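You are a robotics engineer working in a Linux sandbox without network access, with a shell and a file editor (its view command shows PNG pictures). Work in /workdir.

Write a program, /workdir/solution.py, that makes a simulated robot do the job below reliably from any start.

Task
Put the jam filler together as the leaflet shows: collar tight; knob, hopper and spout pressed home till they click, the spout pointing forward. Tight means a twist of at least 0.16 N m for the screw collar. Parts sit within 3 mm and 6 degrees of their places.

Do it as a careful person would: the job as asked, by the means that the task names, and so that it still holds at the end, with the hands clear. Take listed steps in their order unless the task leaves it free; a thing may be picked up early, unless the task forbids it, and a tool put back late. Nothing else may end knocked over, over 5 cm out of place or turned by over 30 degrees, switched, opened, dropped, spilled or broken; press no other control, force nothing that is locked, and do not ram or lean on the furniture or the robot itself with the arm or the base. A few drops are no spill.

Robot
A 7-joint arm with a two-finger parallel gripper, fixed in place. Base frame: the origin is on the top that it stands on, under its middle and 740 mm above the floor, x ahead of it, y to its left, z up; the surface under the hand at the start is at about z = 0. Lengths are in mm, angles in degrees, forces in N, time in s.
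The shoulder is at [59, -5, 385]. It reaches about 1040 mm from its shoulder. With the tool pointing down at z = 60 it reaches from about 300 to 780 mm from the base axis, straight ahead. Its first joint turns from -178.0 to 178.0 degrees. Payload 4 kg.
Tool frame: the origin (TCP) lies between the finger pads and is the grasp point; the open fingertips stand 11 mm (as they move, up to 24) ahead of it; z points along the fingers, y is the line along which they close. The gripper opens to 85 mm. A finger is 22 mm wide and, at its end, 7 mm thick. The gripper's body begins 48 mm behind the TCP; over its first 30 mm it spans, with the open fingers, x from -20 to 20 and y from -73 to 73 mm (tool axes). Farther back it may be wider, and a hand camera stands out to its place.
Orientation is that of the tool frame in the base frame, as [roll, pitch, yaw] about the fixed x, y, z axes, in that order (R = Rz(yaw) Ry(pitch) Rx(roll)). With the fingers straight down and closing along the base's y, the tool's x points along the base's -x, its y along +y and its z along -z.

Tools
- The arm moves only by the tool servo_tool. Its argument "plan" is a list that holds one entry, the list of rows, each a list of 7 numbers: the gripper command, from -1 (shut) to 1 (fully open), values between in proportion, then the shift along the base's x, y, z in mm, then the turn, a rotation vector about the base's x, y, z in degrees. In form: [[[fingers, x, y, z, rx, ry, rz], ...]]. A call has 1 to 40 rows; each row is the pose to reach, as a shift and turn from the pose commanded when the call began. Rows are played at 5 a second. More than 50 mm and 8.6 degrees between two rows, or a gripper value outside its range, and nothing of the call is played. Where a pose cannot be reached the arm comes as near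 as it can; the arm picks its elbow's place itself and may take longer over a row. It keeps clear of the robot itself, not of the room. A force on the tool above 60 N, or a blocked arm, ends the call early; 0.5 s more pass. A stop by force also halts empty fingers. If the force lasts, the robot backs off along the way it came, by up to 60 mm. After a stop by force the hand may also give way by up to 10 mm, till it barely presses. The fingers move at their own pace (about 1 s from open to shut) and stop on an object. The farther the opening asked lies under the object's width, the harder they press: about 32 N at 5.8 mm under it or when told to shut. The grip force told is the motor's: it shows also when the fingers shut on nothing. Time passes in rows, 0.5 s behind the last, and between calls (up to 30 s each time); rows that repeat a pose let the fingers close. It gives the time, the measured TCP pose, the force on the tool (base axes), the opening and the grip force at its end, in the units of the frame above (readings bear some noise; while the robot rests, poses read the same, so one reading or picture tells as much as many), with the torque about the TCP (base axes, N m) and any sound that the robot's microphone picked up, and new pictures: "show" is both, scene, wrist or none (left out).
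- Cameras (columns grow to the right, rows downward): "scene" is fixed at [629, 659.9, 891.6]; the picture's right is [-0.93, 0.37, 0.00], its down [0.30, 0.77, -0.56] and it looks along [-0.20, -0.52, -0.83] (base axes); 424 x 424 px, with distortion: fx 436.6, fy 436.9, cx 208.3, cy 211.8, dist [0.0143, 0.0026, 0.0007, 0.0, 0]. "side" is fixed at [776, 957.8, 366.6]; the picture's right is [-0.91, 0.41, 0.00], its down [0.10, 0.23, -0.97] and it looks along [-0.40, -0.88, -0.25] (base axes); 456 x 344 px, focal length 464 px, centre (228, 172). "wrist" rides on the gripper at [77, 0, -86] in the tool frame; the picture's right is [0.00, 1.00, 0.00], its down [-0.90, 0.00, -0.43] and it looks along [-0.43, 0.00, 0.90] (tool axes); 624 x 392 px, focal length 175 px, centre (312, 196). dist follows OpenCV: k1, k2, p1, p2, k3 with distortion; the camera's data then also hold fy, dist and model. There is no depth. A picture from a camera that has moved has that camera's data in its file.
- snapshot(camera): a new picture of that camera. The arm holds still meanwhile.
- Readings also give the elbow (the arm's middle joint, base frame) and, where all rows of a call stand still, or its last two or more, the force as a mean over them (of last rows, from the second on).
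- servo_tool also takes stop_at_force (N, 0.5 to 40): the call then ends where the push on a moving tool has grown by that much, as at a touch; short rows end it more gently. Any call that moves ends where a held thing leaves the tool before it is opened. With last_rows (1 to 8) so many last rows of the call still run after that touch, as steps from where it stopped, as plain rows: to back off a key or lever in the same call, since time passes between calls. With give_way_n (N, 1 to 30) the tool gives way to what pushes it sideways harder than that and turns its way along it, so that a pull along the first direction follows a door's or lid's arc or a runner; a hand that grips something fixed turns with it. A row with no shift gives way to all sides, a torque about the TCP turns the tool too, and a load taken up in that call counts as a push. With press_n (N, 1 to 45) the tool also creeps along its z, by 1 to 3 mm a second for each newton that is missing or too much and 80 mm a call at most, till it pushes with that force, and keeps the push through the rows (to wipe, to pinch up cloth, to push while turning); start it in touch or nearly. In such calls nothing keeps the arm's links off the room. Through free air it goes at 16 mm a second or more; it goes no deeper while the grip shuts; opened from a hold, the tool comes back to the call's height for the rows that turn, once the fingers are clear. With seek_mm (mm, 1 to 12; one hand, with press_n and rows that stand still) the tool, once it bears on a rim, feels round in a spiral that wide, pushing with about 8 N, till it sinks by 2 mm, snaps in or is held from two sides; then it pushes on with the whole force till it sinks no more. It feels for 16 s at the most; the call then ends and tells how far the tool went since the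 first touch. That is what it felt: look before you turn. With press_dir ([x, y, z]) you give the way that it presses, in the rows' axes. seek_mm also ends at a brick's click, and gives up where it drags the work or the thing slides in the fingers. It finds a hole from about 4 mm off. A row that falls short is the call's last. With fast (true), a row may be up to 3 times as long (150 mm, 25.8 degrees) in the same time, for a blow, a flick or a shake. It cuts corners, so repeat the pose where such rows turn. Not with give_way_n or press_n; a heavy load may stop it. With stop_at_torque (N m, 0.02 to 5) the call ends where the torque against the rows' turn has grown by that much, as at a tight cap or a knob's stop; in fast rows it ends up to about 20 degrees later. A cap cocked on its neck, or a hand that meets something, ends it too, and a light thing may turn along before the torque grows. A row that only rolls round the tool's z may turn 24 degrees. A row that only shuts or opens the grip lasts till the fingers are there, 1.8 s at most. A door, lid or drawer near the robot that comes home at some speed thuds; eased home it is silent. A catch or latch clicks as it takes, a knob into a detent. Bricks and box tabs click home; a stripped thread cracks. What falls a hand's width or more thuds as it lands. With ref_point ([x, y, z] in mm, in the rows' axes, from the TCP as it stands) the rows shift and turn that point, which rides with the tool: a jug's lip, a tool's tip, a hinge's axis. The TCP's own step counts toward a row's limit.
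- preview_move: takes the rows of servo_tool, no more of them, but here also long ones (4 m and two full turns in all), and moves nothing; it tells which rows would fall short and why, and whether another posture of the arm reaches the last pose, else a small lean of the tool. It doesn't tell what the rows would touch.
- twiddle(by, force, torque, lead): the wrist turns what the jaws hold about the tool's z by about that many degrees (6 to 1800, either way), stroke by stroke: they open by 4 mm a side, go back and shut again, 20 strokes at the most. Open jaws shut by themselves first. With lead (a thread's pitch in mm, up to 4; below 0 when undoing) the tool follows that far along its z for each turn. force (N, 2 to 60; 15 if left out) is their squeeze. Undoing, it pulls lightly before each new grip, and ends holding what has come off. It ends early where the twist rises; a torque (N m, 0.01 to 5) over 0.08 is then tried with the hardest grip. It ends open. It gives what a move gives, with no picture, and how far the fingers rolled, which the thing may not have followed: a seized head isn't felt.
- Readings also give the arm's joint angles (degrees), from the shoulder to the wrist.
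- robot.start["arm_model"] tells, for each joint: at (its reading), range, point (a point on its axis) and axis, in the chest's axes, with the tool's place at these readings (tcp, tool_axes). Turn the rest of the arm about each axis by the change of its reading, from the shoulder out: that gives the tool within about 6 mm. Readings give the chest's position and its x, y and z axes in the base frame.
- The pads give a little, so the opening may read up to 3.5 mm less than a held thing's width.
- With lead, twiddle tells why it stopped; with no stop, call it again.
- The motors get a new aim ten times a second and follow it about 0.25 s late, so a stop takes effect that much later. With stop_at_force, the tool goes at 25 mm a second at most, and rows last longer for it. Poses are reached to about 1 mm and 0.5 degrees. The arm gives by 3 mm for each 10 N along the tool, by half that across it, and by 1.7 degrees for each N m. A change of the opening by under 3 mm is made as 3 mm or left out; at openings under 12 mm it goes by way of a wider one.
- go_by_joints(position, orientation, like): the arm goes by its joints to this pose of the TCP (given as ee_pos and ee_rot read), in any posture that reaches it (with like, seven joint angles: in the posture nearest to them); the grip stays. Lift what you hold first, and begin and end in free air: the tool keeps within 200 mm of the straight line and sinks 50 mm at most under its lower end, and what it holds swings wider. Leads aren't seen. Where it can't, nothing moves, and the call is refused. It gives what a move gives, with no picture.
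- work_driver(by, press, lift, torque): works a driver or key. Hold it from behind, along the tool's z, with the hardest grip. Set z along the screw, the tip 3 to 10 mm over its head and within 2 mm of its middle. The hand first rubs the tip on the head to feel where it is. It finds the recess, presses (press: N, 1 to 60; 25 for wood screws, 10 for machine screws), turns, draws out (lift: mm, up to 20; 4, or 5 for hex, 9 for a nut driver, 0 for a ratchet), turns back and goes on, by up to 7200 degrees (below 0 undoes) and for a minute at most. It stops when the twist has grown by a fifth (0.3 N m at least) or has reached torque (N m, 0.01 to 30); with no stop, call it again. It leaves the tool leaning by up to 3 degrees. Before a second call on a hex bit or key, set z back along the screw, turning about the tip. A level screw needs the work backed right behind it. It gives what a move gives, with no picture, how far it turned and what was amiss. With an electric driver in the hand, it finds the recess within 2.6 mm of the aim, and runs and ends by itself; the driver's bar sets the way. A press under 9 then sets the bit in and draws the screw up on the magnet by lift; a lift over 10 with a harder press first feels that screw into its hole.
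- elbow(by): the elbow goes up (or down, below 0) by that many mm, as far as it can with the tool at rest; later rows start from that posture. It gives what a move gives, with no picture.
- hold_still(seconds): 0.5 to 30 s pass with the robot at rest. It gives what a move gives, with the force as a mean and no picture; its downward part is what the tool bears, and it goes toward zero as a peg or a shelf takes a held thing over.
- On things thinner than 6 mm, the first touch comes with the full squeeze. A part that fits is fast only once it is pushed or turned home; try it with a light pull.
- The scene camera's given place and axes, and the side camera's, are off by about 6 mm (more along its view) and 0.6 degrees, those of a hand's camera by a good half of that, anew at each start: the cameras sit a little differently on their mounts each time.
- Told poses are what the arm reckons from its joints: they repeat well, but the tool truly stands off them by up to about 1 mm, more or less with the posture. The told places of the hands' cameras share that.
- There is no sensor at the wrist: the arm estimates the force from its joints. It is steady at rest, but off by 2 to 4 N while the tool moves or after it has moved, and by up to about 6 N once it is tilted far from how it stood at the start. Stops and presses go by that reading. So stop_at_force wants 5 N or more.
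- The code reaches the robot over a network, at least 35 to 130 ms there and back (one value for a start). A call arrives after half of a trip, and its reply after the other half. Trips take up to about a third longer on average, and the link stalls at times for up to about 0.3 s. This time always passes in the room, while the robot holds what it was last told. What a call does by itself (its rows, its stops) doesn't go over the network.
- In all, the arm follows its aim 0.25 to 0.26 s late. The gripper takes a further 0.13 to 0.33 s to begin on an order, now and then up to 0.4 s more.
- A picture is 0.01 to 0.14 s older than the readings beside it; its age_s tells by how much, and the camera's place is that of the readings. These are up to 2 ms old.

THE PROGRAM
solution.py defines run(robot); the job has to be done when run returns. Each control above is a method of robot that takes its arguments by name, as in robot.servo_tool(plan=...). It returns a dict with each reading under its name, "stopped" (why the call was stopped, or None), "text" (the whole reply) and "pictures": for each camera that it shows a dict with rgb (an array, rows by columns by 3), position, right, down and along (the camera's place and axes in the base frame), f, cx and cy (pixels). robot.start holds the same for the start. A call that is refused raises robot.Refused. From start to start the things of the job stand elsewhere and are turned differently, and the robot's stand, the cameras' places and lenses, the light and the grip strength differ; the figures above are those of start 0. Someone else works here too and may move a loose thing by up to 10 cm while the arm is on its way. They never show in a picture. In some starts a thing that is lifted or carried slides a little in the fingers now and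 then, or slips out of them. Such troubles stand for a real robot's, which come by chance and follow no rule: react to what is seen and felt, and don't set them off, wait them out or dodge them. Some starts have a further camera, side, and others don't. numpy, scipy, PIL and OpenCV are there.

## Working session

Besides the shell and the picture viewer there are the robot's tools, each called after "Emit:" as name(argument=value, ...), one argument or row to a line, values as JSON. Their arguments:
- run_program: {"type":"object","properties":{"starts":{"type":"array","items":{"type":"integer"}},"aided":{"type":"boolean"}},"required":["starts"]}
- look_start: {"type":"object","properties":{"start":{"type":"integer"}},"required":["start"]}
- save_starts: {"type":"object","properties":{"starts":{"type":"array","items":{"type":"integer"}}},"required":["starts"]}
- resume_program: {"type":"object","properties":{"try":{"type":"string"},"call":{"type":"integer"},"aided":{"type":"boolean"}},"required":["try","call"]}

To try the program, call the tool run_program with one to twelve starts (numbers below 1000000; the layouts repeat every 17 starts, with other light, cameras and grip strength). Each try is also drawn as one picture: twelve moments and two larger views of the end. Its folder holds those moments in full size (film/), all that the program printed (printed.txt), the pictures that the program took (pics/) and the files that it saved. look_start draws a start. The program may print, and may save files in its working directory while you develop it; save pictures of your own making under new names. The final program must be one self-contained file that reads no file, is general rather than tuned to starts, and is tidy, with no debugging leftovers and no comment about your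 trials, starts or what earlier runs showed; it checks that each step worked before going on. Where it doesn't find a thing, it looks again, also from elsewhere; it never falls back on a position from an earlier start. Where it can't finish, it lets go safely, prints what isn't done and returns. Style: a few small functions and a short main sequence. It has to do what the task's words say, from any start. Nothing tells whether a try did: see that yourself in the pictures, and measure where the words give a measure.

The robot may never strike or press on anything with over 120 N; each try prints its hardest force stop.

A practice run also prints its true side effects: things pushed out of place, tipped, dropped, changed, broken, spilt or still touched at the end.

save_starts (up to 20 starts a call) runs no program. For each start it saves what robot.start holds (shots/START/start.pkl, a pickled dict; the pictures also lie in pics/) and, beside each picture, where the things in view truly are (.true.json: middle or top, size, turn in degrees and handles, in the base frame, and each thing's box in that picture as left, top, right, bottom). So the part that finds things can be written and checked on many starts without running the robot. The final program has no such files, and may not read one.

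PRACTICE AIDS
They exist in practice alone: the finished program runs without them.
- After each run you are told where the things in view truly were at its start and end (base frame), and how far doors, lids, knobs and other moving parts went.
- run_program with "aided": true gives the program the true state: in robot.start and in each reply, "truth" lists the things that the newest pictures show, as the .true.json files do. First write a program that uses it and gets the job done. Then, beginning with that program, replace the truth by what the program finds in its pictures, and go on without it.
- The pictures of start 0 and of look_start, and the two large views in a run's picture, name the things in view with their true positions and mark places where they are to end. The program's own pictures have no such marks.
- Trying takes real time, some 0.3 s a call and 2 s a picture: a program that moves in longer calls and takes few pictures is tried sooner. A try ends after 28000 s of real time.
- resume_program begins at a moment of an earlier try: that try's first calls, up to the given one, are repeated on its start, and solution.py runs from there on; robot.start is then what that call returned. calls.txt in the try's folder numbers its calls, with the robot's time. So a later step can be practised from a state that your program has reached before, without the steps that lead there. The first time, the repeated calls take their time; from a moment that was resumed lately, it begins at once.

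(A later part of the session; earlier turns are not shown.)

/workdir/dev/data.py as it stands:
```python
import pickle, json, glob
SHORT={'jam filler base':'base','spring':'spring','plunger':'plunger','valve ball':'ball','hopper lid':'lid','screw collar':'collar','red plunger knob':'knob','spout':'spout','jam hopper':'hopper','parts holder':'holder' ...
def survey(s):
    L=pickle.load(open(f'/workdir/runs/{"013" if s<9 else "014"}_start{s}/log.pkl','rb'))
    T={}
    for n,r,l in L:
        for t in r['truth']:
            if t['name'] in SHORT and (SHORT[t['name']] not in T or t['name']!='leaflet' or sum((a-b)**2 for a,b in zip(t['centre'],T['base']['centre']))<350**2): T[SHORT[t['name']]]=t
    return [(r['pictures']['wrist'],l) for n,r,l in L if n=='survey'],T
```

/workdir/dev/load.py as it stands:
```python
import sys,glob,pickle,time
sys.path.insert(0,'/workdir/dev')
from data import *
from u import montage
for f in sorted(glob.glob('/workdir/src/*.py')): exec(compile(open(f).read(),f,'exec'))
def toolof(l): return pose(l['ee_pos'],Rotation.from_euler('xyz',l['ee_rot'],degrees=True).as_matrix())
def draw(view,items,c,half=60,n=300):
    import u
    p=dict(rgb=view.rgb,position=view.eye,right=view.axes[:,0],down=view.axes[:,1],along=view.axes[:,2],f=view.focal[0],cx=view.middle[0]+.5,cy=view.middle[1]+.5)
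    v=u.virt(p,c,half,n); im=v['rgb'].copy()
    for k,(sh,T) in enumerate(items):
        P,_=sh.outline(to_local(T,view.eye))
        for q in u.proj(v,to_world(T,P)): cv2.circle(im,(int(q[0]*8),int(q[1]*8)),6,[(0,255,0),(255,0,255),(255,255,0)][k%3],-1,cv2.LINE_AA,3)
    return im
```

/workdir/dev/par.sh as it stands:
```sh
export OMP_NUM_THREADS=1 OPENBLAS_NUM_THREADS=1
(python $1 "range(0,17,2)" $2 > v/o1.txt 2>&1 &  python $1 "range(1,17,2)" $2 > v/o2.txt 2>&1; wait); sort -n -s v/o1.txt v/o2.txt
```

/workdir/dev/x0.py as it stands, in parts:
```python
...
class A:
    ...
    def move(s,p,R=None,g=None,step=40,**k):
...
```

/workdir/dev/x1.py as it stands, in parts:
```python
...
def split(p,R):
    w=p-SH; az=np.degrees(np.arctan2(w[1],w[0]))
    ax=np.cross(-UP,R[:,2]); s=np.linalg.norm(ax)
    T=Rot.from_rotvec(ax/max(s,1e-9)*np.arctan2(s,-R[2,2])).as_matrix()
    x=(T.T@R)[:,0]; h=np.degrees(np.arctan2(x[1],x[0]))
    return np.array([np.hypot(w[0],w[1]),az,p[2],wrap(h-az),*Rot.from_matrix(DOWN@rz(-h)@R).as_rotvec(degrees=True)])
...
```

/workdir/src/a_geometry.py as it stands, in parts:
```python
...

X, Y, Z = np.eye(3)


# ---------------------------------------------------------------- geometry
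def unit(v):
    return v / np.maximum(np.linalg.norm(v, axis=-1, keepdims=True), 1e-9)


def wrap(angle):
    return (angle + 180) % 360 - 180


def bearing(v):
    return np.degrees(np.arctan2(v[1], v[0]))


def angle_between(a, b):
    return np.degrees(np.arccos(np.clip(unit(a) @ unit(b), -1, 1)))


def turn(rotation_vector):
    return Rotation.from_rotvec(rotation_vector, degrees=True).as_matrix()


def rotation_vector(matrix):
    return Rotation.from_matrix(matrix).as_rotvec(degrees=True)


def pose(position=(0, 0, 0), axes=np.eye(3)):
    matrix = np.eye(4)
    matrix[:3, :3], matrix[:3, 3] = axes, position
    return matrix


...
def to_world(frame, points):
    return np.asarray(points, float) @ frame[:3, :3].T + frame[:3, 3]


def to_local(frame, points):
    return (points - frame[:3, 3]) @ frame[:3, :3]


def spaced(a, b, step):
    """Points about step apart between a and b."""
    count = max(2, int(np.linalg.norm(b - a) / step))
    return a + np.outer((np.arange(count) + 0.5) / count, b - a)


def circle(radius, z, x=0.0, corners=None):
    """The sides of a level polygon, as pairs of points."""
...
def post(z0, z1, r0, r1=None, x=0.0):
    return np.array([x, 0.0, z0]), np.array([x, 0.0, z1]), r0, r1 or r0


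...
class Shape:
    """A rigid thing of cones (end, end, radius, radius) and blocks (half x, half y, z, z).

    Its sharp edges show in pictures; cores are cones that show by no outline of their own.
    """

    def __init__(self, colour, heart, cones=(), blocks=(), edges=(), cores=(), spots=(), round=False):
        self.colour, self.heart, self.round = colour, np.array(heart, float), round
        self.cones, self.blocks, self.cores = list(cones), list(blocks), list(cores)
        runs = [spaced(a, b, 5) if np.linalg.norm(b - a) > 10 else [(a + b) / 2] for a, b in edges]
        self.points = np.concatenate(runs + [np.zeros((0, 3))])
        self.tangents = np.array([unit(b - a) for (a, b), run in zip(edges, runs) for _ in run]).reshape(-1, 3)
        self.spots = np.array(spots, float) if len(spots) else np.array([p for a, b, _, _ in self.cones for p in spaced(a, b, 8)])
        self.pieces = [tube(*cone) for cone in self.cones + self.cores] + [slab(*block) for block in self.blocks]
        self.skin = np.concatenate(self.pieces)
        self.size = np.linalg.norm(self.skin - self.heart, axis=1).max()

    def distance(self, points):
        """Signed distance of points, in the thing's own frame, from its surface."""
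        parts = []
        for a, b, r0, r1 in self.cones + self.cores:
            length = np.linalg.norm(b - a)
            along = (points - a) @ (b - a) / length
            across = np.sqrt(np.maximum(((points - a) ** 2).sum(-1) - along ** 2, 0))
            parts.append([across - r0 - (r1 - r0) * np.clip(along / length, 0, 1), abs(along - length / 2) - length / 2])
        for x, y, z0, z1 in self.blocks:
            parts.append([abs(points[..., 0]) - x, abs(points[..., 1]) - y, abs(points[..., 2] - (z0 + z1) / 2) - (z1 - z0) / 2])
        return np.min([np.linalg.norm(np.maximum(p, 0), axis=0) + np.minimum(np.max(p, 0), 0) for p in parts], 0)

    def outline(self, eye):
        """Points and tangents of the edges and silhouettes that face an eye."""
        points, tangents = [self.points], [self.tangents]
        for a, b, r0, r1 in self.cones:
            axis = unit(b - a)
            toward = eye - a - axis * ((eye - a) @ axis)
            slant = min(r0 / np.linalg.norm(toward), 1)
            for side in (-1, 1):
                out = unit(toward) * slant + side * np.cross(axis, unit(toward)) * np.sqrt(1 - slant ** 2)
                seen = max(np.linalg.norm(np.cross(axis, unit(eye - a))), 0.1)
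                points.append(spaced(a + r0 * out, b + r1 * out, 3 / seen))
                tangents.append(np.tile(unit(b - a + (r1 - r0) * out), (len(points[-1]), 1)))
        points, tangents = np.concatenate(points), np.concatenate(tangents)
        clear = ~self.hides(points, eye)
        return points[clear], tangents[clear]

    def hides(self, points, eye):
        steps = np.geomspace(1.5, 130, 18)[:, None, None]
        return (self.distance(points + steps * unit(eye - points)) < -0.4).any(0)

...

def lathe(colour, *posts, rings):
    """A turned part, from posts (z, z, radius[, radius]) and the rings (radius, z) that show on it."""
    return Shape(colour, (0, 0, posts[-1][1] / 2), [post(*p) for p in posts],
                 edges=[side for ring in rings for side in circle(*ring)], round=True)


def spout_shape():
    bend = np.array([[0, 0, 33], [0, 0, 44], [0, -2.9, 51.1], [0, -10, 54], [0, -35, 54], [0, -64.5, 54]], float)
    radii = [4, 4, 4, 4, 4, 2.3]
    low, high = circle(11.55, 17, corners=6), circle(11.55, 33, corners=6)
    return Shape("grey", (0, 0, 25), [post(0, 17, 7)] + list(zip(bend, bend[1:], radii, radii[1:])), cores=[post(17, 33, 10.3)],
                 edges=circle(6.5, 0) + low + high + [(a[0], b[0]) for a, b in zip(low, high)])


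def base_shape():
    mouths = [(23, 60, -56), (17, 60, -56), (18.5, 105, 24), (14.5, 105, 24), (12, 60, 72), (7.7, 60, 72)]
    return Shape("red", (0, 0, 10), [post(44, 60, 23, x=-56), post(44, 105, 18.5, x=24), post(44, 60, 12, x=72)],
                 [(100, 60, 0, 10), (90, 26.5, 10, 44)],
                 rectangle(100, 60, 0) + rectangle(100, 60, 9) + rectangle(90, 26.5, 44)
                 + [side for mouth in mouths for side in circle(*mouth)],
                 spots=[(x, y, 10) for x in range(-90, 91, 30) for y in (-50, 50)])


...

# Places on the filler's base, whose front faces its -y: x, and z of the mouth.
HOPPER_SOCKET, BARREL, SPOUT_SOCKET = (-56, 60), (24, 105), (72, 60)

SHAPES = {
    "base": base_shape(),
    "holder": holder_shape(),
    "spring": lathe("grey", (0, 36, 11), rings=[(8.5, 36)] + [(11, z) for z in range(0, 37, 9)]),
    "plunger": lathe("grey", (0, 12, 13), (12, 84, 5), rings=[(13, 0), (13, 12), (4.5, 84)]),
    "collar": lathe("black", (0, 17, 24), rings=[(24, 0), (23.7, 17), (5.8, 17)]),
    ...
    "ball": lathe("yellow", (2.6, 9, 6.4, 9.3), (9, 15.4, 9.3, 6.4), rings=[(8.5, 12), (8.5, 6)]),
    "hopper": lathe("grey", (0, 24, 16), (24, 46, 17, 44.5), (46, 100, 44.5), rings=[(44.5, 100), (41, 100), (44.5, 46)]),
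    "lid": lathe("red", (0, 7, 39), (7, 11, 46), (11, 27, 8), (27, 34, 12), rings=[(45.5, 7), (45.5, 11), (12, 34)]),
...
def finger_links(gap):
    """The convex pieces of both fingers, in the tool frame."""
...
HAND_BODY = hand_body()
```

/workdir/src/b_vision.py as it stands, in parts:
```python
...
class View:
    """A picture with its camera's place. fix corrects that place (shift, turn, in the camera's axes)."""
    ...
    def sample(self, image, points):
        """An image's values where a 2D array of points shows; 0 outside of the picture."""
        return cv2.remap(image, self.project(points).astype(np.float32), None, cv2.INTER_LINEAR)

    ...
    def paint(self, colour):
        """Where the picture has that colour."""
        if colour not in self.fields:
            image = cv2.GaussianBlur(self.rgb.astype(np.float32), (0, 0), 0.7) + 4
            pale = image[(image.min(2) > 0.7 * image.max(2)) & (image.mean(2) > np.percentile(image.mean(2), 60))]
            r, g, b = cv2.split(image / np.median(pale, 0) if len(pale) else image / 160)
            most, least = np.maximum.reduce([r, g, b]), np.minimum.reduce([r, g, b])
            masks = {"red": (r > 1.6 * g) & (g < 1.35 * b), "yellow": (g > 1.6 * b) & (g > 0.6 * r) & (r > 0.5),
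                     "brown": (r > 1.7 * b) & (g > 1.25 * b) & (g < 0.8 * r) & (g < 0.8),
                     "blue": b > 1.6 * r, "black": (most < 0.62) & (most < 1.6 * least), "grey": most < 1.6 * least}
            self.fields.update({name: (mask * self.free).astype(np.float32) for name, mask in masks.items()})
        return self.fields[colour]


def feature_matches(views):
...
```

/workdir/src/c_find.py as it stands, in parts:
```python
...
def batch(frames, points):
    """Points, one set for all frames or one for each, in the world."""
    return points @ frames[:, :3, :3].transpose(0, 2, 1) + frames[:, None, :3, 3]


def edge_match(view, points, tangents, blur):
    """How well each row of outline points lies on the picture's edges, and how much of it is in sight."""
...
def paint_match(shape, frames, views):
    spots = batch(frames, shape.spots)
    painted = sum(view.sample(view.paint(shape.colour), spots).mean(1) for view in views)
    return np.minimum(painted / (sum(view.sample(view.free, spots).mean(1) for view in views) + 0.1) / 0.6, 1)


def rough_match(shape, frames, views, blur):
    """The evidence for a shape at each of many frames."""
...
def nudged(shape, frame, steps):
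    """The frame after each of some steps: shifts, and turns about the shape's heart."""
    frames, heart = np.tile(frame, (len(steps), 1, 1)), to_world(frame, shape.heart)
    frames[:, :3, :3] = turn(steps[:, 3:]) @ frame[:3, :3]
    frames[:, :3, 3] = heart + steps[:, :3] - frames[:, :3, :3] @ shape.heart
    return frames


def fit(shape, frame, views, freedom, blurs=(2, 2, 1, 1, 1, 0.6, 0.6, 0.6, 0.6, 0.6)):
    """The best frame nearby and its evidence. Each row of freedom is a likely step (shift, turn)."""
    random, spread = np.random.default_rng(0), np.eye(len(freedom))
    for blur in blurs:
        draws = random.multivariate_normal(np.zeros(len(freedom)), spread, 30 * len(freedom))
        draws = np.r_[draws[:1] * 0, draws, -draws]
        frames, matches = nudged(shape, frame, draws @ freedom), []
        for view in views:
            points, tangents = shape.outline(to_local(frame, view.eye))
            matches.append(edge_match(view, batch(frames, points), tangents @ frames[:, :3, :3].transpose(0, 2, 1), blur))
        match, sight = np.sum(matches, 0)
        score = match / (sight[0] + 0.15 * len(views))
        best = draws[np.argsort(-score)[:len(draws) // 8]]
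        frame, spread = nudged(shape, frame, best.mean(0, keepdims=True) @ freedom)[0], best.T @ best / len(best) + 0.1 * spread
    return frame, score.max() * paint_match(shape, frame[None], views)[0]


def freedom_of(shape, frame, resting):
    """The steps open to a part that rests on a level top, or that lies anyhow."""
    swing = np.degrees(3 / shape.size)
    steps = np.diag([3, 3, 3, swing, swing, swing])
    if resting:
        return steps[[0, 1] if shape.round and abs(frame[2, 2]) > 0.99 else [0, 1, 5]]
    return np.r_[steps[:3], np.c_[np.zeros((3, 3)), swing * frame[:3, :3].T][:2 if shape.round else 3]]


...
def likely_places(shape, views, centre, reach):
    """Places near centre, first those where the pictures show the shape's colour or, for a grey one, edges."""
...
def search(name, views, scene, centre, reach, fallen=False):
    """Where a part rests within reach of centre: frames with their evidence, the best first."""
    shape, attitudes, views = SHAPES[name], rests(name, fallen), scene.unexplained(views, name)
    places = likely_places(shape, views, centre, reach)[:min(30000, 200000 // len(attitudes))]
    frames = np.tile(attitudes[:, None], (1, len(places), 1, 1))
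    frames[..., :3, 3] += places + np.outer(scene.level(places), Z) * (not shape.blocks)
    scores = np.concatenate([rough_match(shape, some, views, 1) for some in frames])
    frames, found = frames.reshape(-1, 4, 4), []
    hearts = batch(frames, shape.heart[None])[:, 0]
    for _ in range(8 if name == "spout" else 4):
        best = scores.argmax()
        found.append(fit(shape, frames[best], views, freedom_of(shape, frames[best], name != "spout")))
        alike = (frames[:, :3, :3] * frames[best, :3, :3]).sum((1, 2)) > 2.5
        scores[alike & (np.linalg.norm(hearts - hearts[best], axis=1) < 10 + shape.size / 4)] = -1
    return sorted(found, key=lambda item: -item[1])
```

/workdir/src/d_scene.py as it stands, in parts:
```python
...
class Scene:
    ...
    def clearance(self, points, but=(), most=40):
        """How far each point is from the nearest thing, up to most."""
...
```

View /workdir/v/a.png

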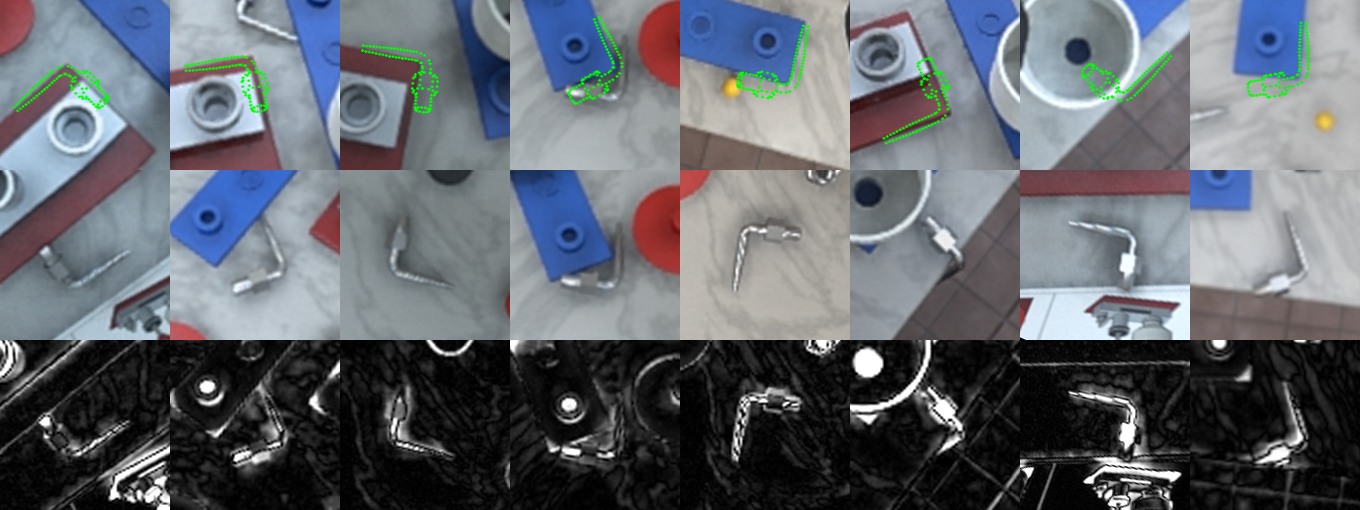

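```bash
cd /workdir && python - <<'E'
s=open('src/b_vision.py').read()
s=s.replace('''"grey": most < 1.6 * least}
''','''"grey": most < 1.6 * least}
            backdrop = cv2.medianBlur(self.rgb, 2 * int(2700 / max(self.eye[2], 150)) + 1)
            detail = abs(np.sqrt(self.rgb, dtype=np.float32) - np.sqrt(backdrop, dtype=np.float32)).mean(2)
            masks["steel"] = np.clip(cv2.GaussianBlur(detail * masks["grey"], (0, 0), 1) - 0.2, 0, 0.8)
''')
open('src/b_vision.py','w').write(s)
s=open('src/a_geometry.py').read()
s=s.replace('Shape("grey", (0, 0, 25)','Shape("steel", (0, 0, 25)').replace('"spring": lathe("grey"','"spring": lathe("steel"')
s=s.replace("for a, b, _, _ in self.cones for p in spaced(a, b, 8)","for a, b, _, _ in self.cones + self.cores for p in spaced(a, b, 6)")
open('src/a_geometry.py','w').write(s)
s=open('src/c_find.py').read()
s=s.replace('''    places = likely_places(shape, views, centre, reach)[:min(30000, 200000 // len(attitudes))]
''','''    places = likely_places(shape, views, centre, reach)[:min(15000, 200000 // len(attitudes))]
''')
s=s.replace('''    scores = np.concatenate([rough_match(shape, some, views, 1) for some in frames])
    frames, found = frames.reshape(-1, 4, 4), []
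    hearts = batch(frames, shape.heart[None])[:, 0]
''','''    paint = np.concatenate([paint_match(shape, some, views) for some in frames])
    frames, found = frames.reshape(-1, 4, 4)[np.argsort(-paint, kind="stable")[:15000]], []
    scores, hearts = rough_match(shape, frames, views, 1), batch(frames, shape.heart[None])[:, 0]
''')
s=s.replace("return np.minimum(painted / (sum(view.sample(view.free, spots).mean(1) for view in views) + 0.1) / 0.6, 1)","return painted / (sum(view.sample(view.free, spots).mean(1) for view in views) + 0.1)")
open('src/c_find.py','w').write(s)
E
time sh dev/par.sh dev/t1.py spout,spring
```

```text
0 leaf 296 [ 63.  12. -23.] -1 cl 324 | spou 2.8 0.18/0.09 7s | spri 3.4 0.07/0.05 3s
1 leaf 327 [ 98.  15. -29.] -2 cl 78 | spou 3.7 0.22/0.11 | spri 2.1 0.09/0.03
2 leaf 311 [ 81.  11. -22.] -1 cl 250 | spou 0.8 0.19/0.14 | spri 2.7 0.12/0.04
3 leaf 275 [ 26.  11. -20.] -1 cl 44 | spou 3.1 0.12/0.09 | spri 1.4 0.10/0.04
4 leaf 256 [ 23.  12. -22.] 0 cl 215 | spou 3.6 0.16/0.07 | spri 2.1 0.09/0.05
5 leaf 254 [ 22.  12. -23.] -1 cl 414 | spou 46.7 0.18/0.22 | spri 2.1 0.15/0.05
6 leaf 297 [ 65.   9. -18.] 0 cl 181 | spou 2.8 0.19/0.07 | spri 0.9 0.12/0.04
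7 leaf 292 [ 61.  11. -20.] -1 cl 420 | spou 2.1 0.18/0.14 | spri 1.7 0.15/0.05
8 leaf 254 [ 21.  13. -24.] 0 cl 165 | spou 2.6 0.10/0.04 | spri 1.6 0.09/0.03
9 leaf 290 [ 58.  12. -23.] 0 cl 25 | spou 49.2 0.16/0.16 | spri 2.0 0.11/0.02
10 leaf 303 [ 33.  13. -24.] 1 cl 520 | spou 2.9 0.15/0.08 | spri 2.1 0.10/0.05
11 leaf 295 [ 59.  13. -24.] -2 cl 334 | spou 2.8 0.17/0.12 | spri 1.0 0.09/0.03
12 leaf 265 [ 31.  13. -25.] -1 cl 278 | spou 6.5 0.19/0.09 | spri 2.2 0.13/0.03
13 leaf 250 [ 16.  11. -22.] -2 cl 97 | spou 21.3 0.00/0.10 | spri 2.1 0.12/0.04
14 leaf 292 [ 66.  12. -23.] -2 cl 92 | spou 4.6 0.16/0.08 | spri 2.5 0.10/0.02
15 leaf 317 [ 83.  15. -28.] -2 cl 2 | spou 10.2 0.17/0.08 | spri 3.2 0.08/0.06
16 leaf 256 [ 25.  12. -24.] -1 cl 73 | spou 1.6 0.13/0.08 | spri 4.0 0.10/0.05
real	1m30.303s
user	2m44.228s
sys	0m4.385s
```

```bash
cd /workdir
python - <<'E'
import pickle,glob
L=pickle.load(open('/workdir/runs/010_start2/log.pkl','rb'))
l=L[-1][2]; print([k for k in l]); print(l['text'][:900])
E
grep -h -i -m3 "heard" runs/009_start2/printed.txt runs/006_start2/printed.txt | cut -c1-260; grep -h -i "twiddle\|twist" runs/005_start2/printed.txt | cut -c1-400 | head -5; tail -3 runs/010_start2/calls.txt | cut -c1-200
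```

```text
['stopped', 'text', 'clock', 'ee_pos', 'ee_rot', 'ft_force', 'ft_torque', 'finger_gap', 'grip_force', 'joint angles', 'elbow', "joints allow a turn about the tool's z of", 'chest position', 'chest axes', 'truth', 'pictures']
clock: 528.3
ee_pos: [549.9, 78.4, 228.7]
ee_rot: [180.0, -0.4, 46.8]
ft_force: [0.4, 0.1, -1.4]
ft_torque: [-0.03, 0.05, 0.1]
finger_gap: 36.0
grip_force: 0.0
joint angles: [40.1, 44.0, 53.5, 93.1, -39.2, 63.0, 71.0]
elbow: [292.2, 185.1, 684.1]
joints allow a turn about the tool's z of: [270.0, -190.0]
chest position: [0.1, 0.2, 384.8]
chest axes: [[1.0, 0.0, 0.0], [0.0, 1.0, 0.0], [0.0, 0.0, 1.0]]
push [461.3, -13.6, 124.4] F [1.5, -1.7, 17.3] T [-0.41, 0.08, -0.07] gap 0.0 32.5 heard: snap
push [495.9, 18.9, 187.4] F [-4.3, -2.1, 16.8] T [0.26, 0.05, 0.13] gap 37.6 37.6 heard: snap
twiddle [495.5, 19.1, 126.0] F [0.0, 1.7, -0.4] T [-0.42, 0.0, 0.06] gap 71.5 0.0 None mean force: [0.03, 1.58, -0.36] | fingers rolled: 720.0 | strokes: 5
twiddle [495.3, 18.7, 122.9] F [1.4, 1.0, 2.0] T [-0.31, 0.1, 0.01] gap 70.4 0.0 the twist at the wrist rose to the torque asked for mean force: [1.29, 1.19, 2.0] | fingers rolled: 552.0 | strokes: 5 | stopped: the twist at the wrist rose to the torque asked for
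319 528.3 s servo_tool
320 528.4 s snapshot
321 528.4 s snapshot
```

```bash
cd /workdir && python - <<'E'
s=open('src/a_geometry.py').read()
s=s.replace('''    Its sharp edges show in pictures; cores are cones that show by no outline of their own.
''','''    Its sharp edges show in pictures. Cores are cones with no outline of their own, bores are hollow cones,
    spots are where its colour shows, and its heart is the point that it is looked at by.
''')
s=s.replace("cores=(), spots=(), round=False):","cores=(), bores=(), spots=(), round=False):")
s=s.replace("self.cones, self.blocks, self.cores = list(cones), list(blocks), list(cores)","self.cones, self.blocks, self.cores, self.bores = list(cones), list(blocks), list(cores), list(bores)")
old=s[s.index("        parts = []\n"):s.index("    def outline")]
new='''        parts = []
        for a, b, r0, r1 in self.bores + self.cones + self.cores:
            length = np.linalg.norm(b - a)
            along = (points - a) @ (b - a) / length
            across = np.sqrt(np.maximum(((points - a) ** 2).sum(-1) - along ** 2, 0))
            parts.append([across - r0 - (r1 - r0) * np.clip(along / length, 0, 1), abs(along - length / 2) - length / 2])
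        for x, y, z0, z1 in self.blocks:
            parts.append([abs(points[..., 0]) - x, abs(points[..., 1]) - y, abs(points[..., 2] - (z0 + z1) / 2) - (z1 - z0) / 2])
        each = [np.linalg.norm(np.maximum(p, 0), axis=0) + np.minimum(np.max(p, 0), 0) for p in parts]
        return np.max([np.min(each[len(self.bores):], 0)] + [-hollow for hollow in each[:len(self.bores)]], 0)

'''
s=s.replace(old,new)
s=s.replace('def lathe(colour, *posts, rings):','def lathe(colour, *posts, rings, bores=()):')
s=s.replace("edges=[side for ring in rings for side in circle(*ring)], round=True)","edges=[side for ring in rings for side in circle(*ring)], bores=[post(*b) for b in bores], round=True)")
s=s.replace("rings=[(44.5, 100), (41, 100), (44.5, 46)]),","\n                    rings=[(44.5, 100), (41, 100), (44.5, 46)], bores=[(46, 150, 41)]),").replace("44.5), \n","44.5),\n")
s=s.replace('''                 spots=[(x, y, 10) for x in range(-90''','''                 bores=[post(26, 99, 17, x=-56), post(45, 150, 14.3, x=24), post(44, 99, 7.5, x=72)],
                 spots=[(x, y, 10) for x in range(-90''')
s=s.replace("HOPPER_SOCKET, BARREL, SPOUT_SOCKET = (-56, 60), (24, 105), (72, 60)\n","XXX\n")
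old=s[s.index("# Places on the filler's base"):s.index("SHAPES = {")]
s=s.replace(old,"")
open('src/a_geometry.py','w').write(s)

s=open('src/c_find.py').read()
old=s[s.index("def fit("):s.index("def freedom_of")]
new='''def outline_in(view, shape, frame, covers):
    """The shape's outline as a view sees it, without what the covers (shape, frame) hide."""
    points, tangents = shape.outline(to_local(frame, view.eye))
    for cover, cover_frame in covers:
        seen = ~cover.hides(to_local(cover_frame, to_world(frame, points)), to_local(cover_frame, view.eye))
        points, tangents = points[seen], tangents[seen]
    return points, tangents


def fit(shape, frame, views, freedom, covers=(), stiffness=0):
    """The best frame nearby and its evidence. Each row of freedom is a likely step (shift, turn)."""
    random, spread, gone = np.random.default_rng(0), np.eye(len(freedom)), 0
    for blur in (2, 2, 1, 1, 1, 0.6, 0.6, 0.6, 0.6, 0.6, 0.6):
        draws = random.multivariate_normal(np.zeros(len(freedom)), spread, 30 * len(freedom))
        draws = np.r_[draws[:1] * 0, draws, -draws]
        frames, matches = nudged(shape, frame, draws @ freedom), [np.zeros((2, len(draws)))]
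        for view in views:
            points, tangents = outline_in(view, shape, frame, covers)
            if len(points) > 8:
                matches.append(edge_match(view, batch(frames, points), tangents @ frames[:, :3, :3].transpose(0, 2, 1), blur))
        match, sight = np.sum(matches, 0)
        score = match / (sight[0] + 0.15 * len(views))
        best = draws[np.argsort(stiffness * ((gone + draws) ** 2).sum(1) - score)[:len(draws) // 8]]
        frame, gone = nudged(shape, frame, best.mean(0, keepdims=True) @ freedom)[0], gone + best.mean(0)
        spread = best.T @ best / len(best) + 0.1 * spread
    return frame, score[0]


'''
s=s.replace(old,new)
s=s.replace('''        found.append(fit(shape, frames[best], views, freedom_of(shape, frames[best], name != "spout")))
''','''        frame, evidence = fit(shape, frames[best], views, freedom_of(shape, frames[best], name != "spout"))
        found.append((frame, evidence * paint_match(shape, frame[None], views)[0]))
''')
open('src/c_find.py','w').write(s)
E
cat > src/e_arm.py <<'E'


# ---------------------------------------------------------------- the arm

class Trouble(Exception):
    """A step didn't go as it should."""


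def hand_axes(heading, tilt=0):
    """Fingers down and the camera toward heading, then tilted about the line along which they close."""
    return turn(heading * Z) @ np.diag([1.0, -1, -1]) @ turn(tilt * Y)


def posture(tools):
    """For each tool pose, the wrist's roll and how many degrees the joints stay from their limits."""
    x, y, z = (tools[:, :3, 3] - 310 * tools[:, :3, 2] - SHOULDER).T
    elbow = np.arccos(np.clip((x * x + y * y + z * z - 421 ** 2 - 314 ** 2) / (2 * 421 * 314), -1, 1))
    slope = np.arctan2(np.hypot(x, y), z) - np.arctan2(314 * np.sin(elbow), 421 + 314 * np.cos(elbow)) + elbow
    wrist = Rotation.from_euler("ZY", np.c_[np.arctan2(y, x), slope]).inv().as_matrix() @ tools[:, :3, :3]
    elbow, bend = np.degrees(elbow), np.degrees(np.arccos(np.clip(wrist[:, 2, 2], -1, 1)))
    swivel = np.degrees(np.arctan2(wrist[:, 1, 2], wrist[:, 0, 2]))
    roll = wrap(180 - np.degrees(np.arctan2(wrist[:, 2, 1], -wrist[:, 2, 0])))
    return roll, np.min([elbow - 14, 142 - elbow, bend - 15, 112 - bend, 110 - abs(swivel), 140 - abs(roll)], 0)


def polar(tool, roll):
    """A tool pose as radius, azimuth, height, twist and tilt, the twist on the turn that the wrist's roll is on."""
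    offset, lean = tool[:3, 3] - SHOULDER, np.cross(-Z, tool[:3, 2])
    heading = bearing(turn(-unit(lean) * angle_between(-Z, tool[:3, 2])) @ tool[:3, 0])
    twist = roll + wrap(heading - bearing(offset) - roll)
    return np.r_[np.hypot(*offset[:2]), bearing(offset), tool[2, 3], twist, rotation_vector(hand_axes(heading).T @ tool[:3, :3])]


def from_polar(c):
    return pose(SHOULDER * X + turn(c[1] * Z) @ [c[0], 0, c[2]], hand_axes(c[1] + c[3]) @ turn(c[4:]))


def sweep(a, b):
    """Tool poses from one polar pose to another, a row's length apart."""
    d = b - a
    length = np.linalg.norm([d[0], np.radians(d[1]) * max(a[0], b[0]), d[2]])
    count = int(max(length / 40, (abs(d[1] + d[3]) + np.linalg.norm(d[4:])) / 8)) + 1
    return [from_polar(a + d * (i + 1) / count) for i in range(count)]


def raised(c, height):
    """A polar pose at another height, drawn in as far as the arm's reach needs."""
    c = np.r_[c[:2], height, c[3:]]
    while c[0] > 400 and np.linalg.norm(to_world(from_polar(c), -310 * Z) - SHOULDER) > 730:
        c[0] -= 3
    return c


class Arm:
    """The robot's arm, with the last readings, its camera's correction and what it holds."""

    def __init__(self, robot):
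        self.robot, self.opening, self.fix = robot, 85, np.zeros(6)
        self.held = self.hold = None
        self.note(robot.start)

    def note(self, reply):
        self.reply, self.gap, self.roll = reply, reply["finger_gap"], reply["joint angles"][6]
        self.tool = pose(reply["ee_pos"], Rotation.from_euler("xyz", reply["ee_rot"], degrees=True).as_matrix())
        return reply

    def follow(self, tools, **options):
        """Plays tool poses as rows. Returns why they were stopped, if they were."""
        start, fingers = self.tool, self.opening / 42.5 - 1
        for first in range(0, len(tools), 40):
            rows = [[fingers, *(t[:3, 3] - start[:3, 3]), *rotation_vector(t[:3, :3] @ start[:3, :3].T)] for t in tools[first:first + 40]]
            self.note(self.robot.servo_tool(plan=[np.round(rows, 3).tolist()], **options))
            if self.held and self.opening == 0 and self.gap < 2.5:
                lost, self.held = self.held, None
                raise Trouble(f"the {lost} left the fingers")
            if self.reply["stopped"]:
                return self.reply["stopped"]
            start = tools[first:first + 40][-1]

    def line(self, goal, step=15, **options):
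        shift, swing = goal[:3, 3] - self.tool[:3, 3], rotation_vector(goal[:3, :3] @ self.tool[:3, :3].T)
        count = int(max(np.linalg.norm(shift) / step, np.linalg.norm(swing) / 6)) + 1
        shares = [*np.linspace(0, 1, count + 1)[1:], 1]
        return self.follow([pose(self.tool[:3, 3] + s * shift, turn(s * swing) @ self.tool[:3, :3]) for s in shares], **options)

    def settle(self, goal):
        """Works off what the joints' friction leaves of a move."""
        for _ in range(3):
            if np.abs(goal - self.tool)[:3, 3].max() > 0.25 or np.abs(goal - self.tool)[:3, :3].max() > 0.004:
                self.line(goal)

    def grip(self, opening):
        self.opening = float(np.clip(opening, 0, 85))
        self.follow([self.tool] * 2)

    def look(self):
        return View(self.robot.snapshot(camera="wrist")["pictures"]["wrist"], self.tool, self.gap, self.fix)

    def heard_click(self):
        return any(line.startswith("heard") and ("snap" in line or "click" in line) for line in self.reply["text"].split("\n"))

    def points(self):
        """Points on the hand and on what it holds, in the tool frame."""
        load = [to_world(self.hold, SHAPES[self.held].skin)] if self.held else []
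        return np.concatenate(finger_links(self.gap) + [HAND_BODY] + load)

    def travel(self, goal, scene):
        """Goes to a pose by way of the lowest height at which the way across is clear."""
        a, b, ways = polar(self.tool, self.roll), polar(goal, posture(goal[None])[0][0]), []
        for height in np.arange(max(a[2], b[2]), max(a[2], b[2], 400) + 1, 20):
            up, over = raised(a, height), raised(b, height)
            across = np.array(sweep(up, (up + over) / 2) + sweep((up + over) / 2, over) + [from_polar(up)])
            points = batch(across, self.points())
            ways.append((min(scene.clearance(points, [self.held]).min(), points[..., 2].min() - 15, 25), -height, up, over))
            if ways[-1][0] == 25:
                break
        _, _, up, over = max(ways, key=lambda way: way[:2])
        stopped = self.follow(sweep(a, up) + sweep(up, over) + sweep(over, b) + [goal] * 2)
        if stopped or np.linalg.norm(self.tool[:3, 3] - goal[:3, 3]) > 8:
            raise Trouble(f"the arm didn't get there ({stopped})")
E
python - <<'E'
s=open('/workdir/src/a_geometry.py').read()
s=s.replace("X, Y, Z = np.eye(3)\n","X, Y, Z = np.eye(3)\nSHOULDER = np.array([60.0, 0, 385])\n")
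open('/workdir/src/a_geometry.py','w').write(s)
E
cat > dev/t4.py <<'E'
exec(open('/workdir/dev/load.py').read())
for s in (0,3,7):
    S,T=survey(s)
    tl=np.array([toolof(l) for p,l in S]); print(np.round(posture(tl)),[l['joint angles'][6] for p,l in S],[l['joint angles'][2] for p,l in S])
    print(abs(from_polar(polar(tl[0],S[0][1]['joint angles'][6]))-tl[0]).max())
t=pose([500,100,50],hand_axes(70,-40)); c=polar(t,posture(t[None])[0][0]); print(c,abs(from_polar(c)-t).max(),posture(t[None]))
E
python dev/t4.py
```

```text
[[ 125.   89.   25.  -29.  -78. -135.]
 [  15.   44.   29.   44.   41.    5.]] [105.1, 73.7, 21.5, -26.7, -70.0, -118.6] [-38.9, -30.5, -9.4, 5.4, 16.8, 32.5]
1.1102230246251565e-16
[[-125.  -91.  -24.   31.   75.  138.]
 [  15.   42.   42.   36.   44.    2.]] [-123.5, -91.9, -34.6, 6.4, 45.5, 91.3] [3.7, -2.2, -21.6, -41.0, -54.9, -76.6]
2.842170943040401e-14
[[-125.  -90.  -26.   33.   80.  130.]
 [  15.   24.   29.   26.   27.   10.]] [-121.7, -87.0, -31.0, 22.5, 69.6, 116.8] [8.8, 8.6, -10.1, -23.5, -29.9, -40.9]
1.0547118733938987e-15
[ 4.51220567e+02  1.28042661e+01  5.00000000e+01  5.71957339e+01
  3.57962950e-16 -4.00000000e+01  1.47934393e-16] 5.684341886080802e-14 (array([24.57080827]), array([40.10744004]))
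```

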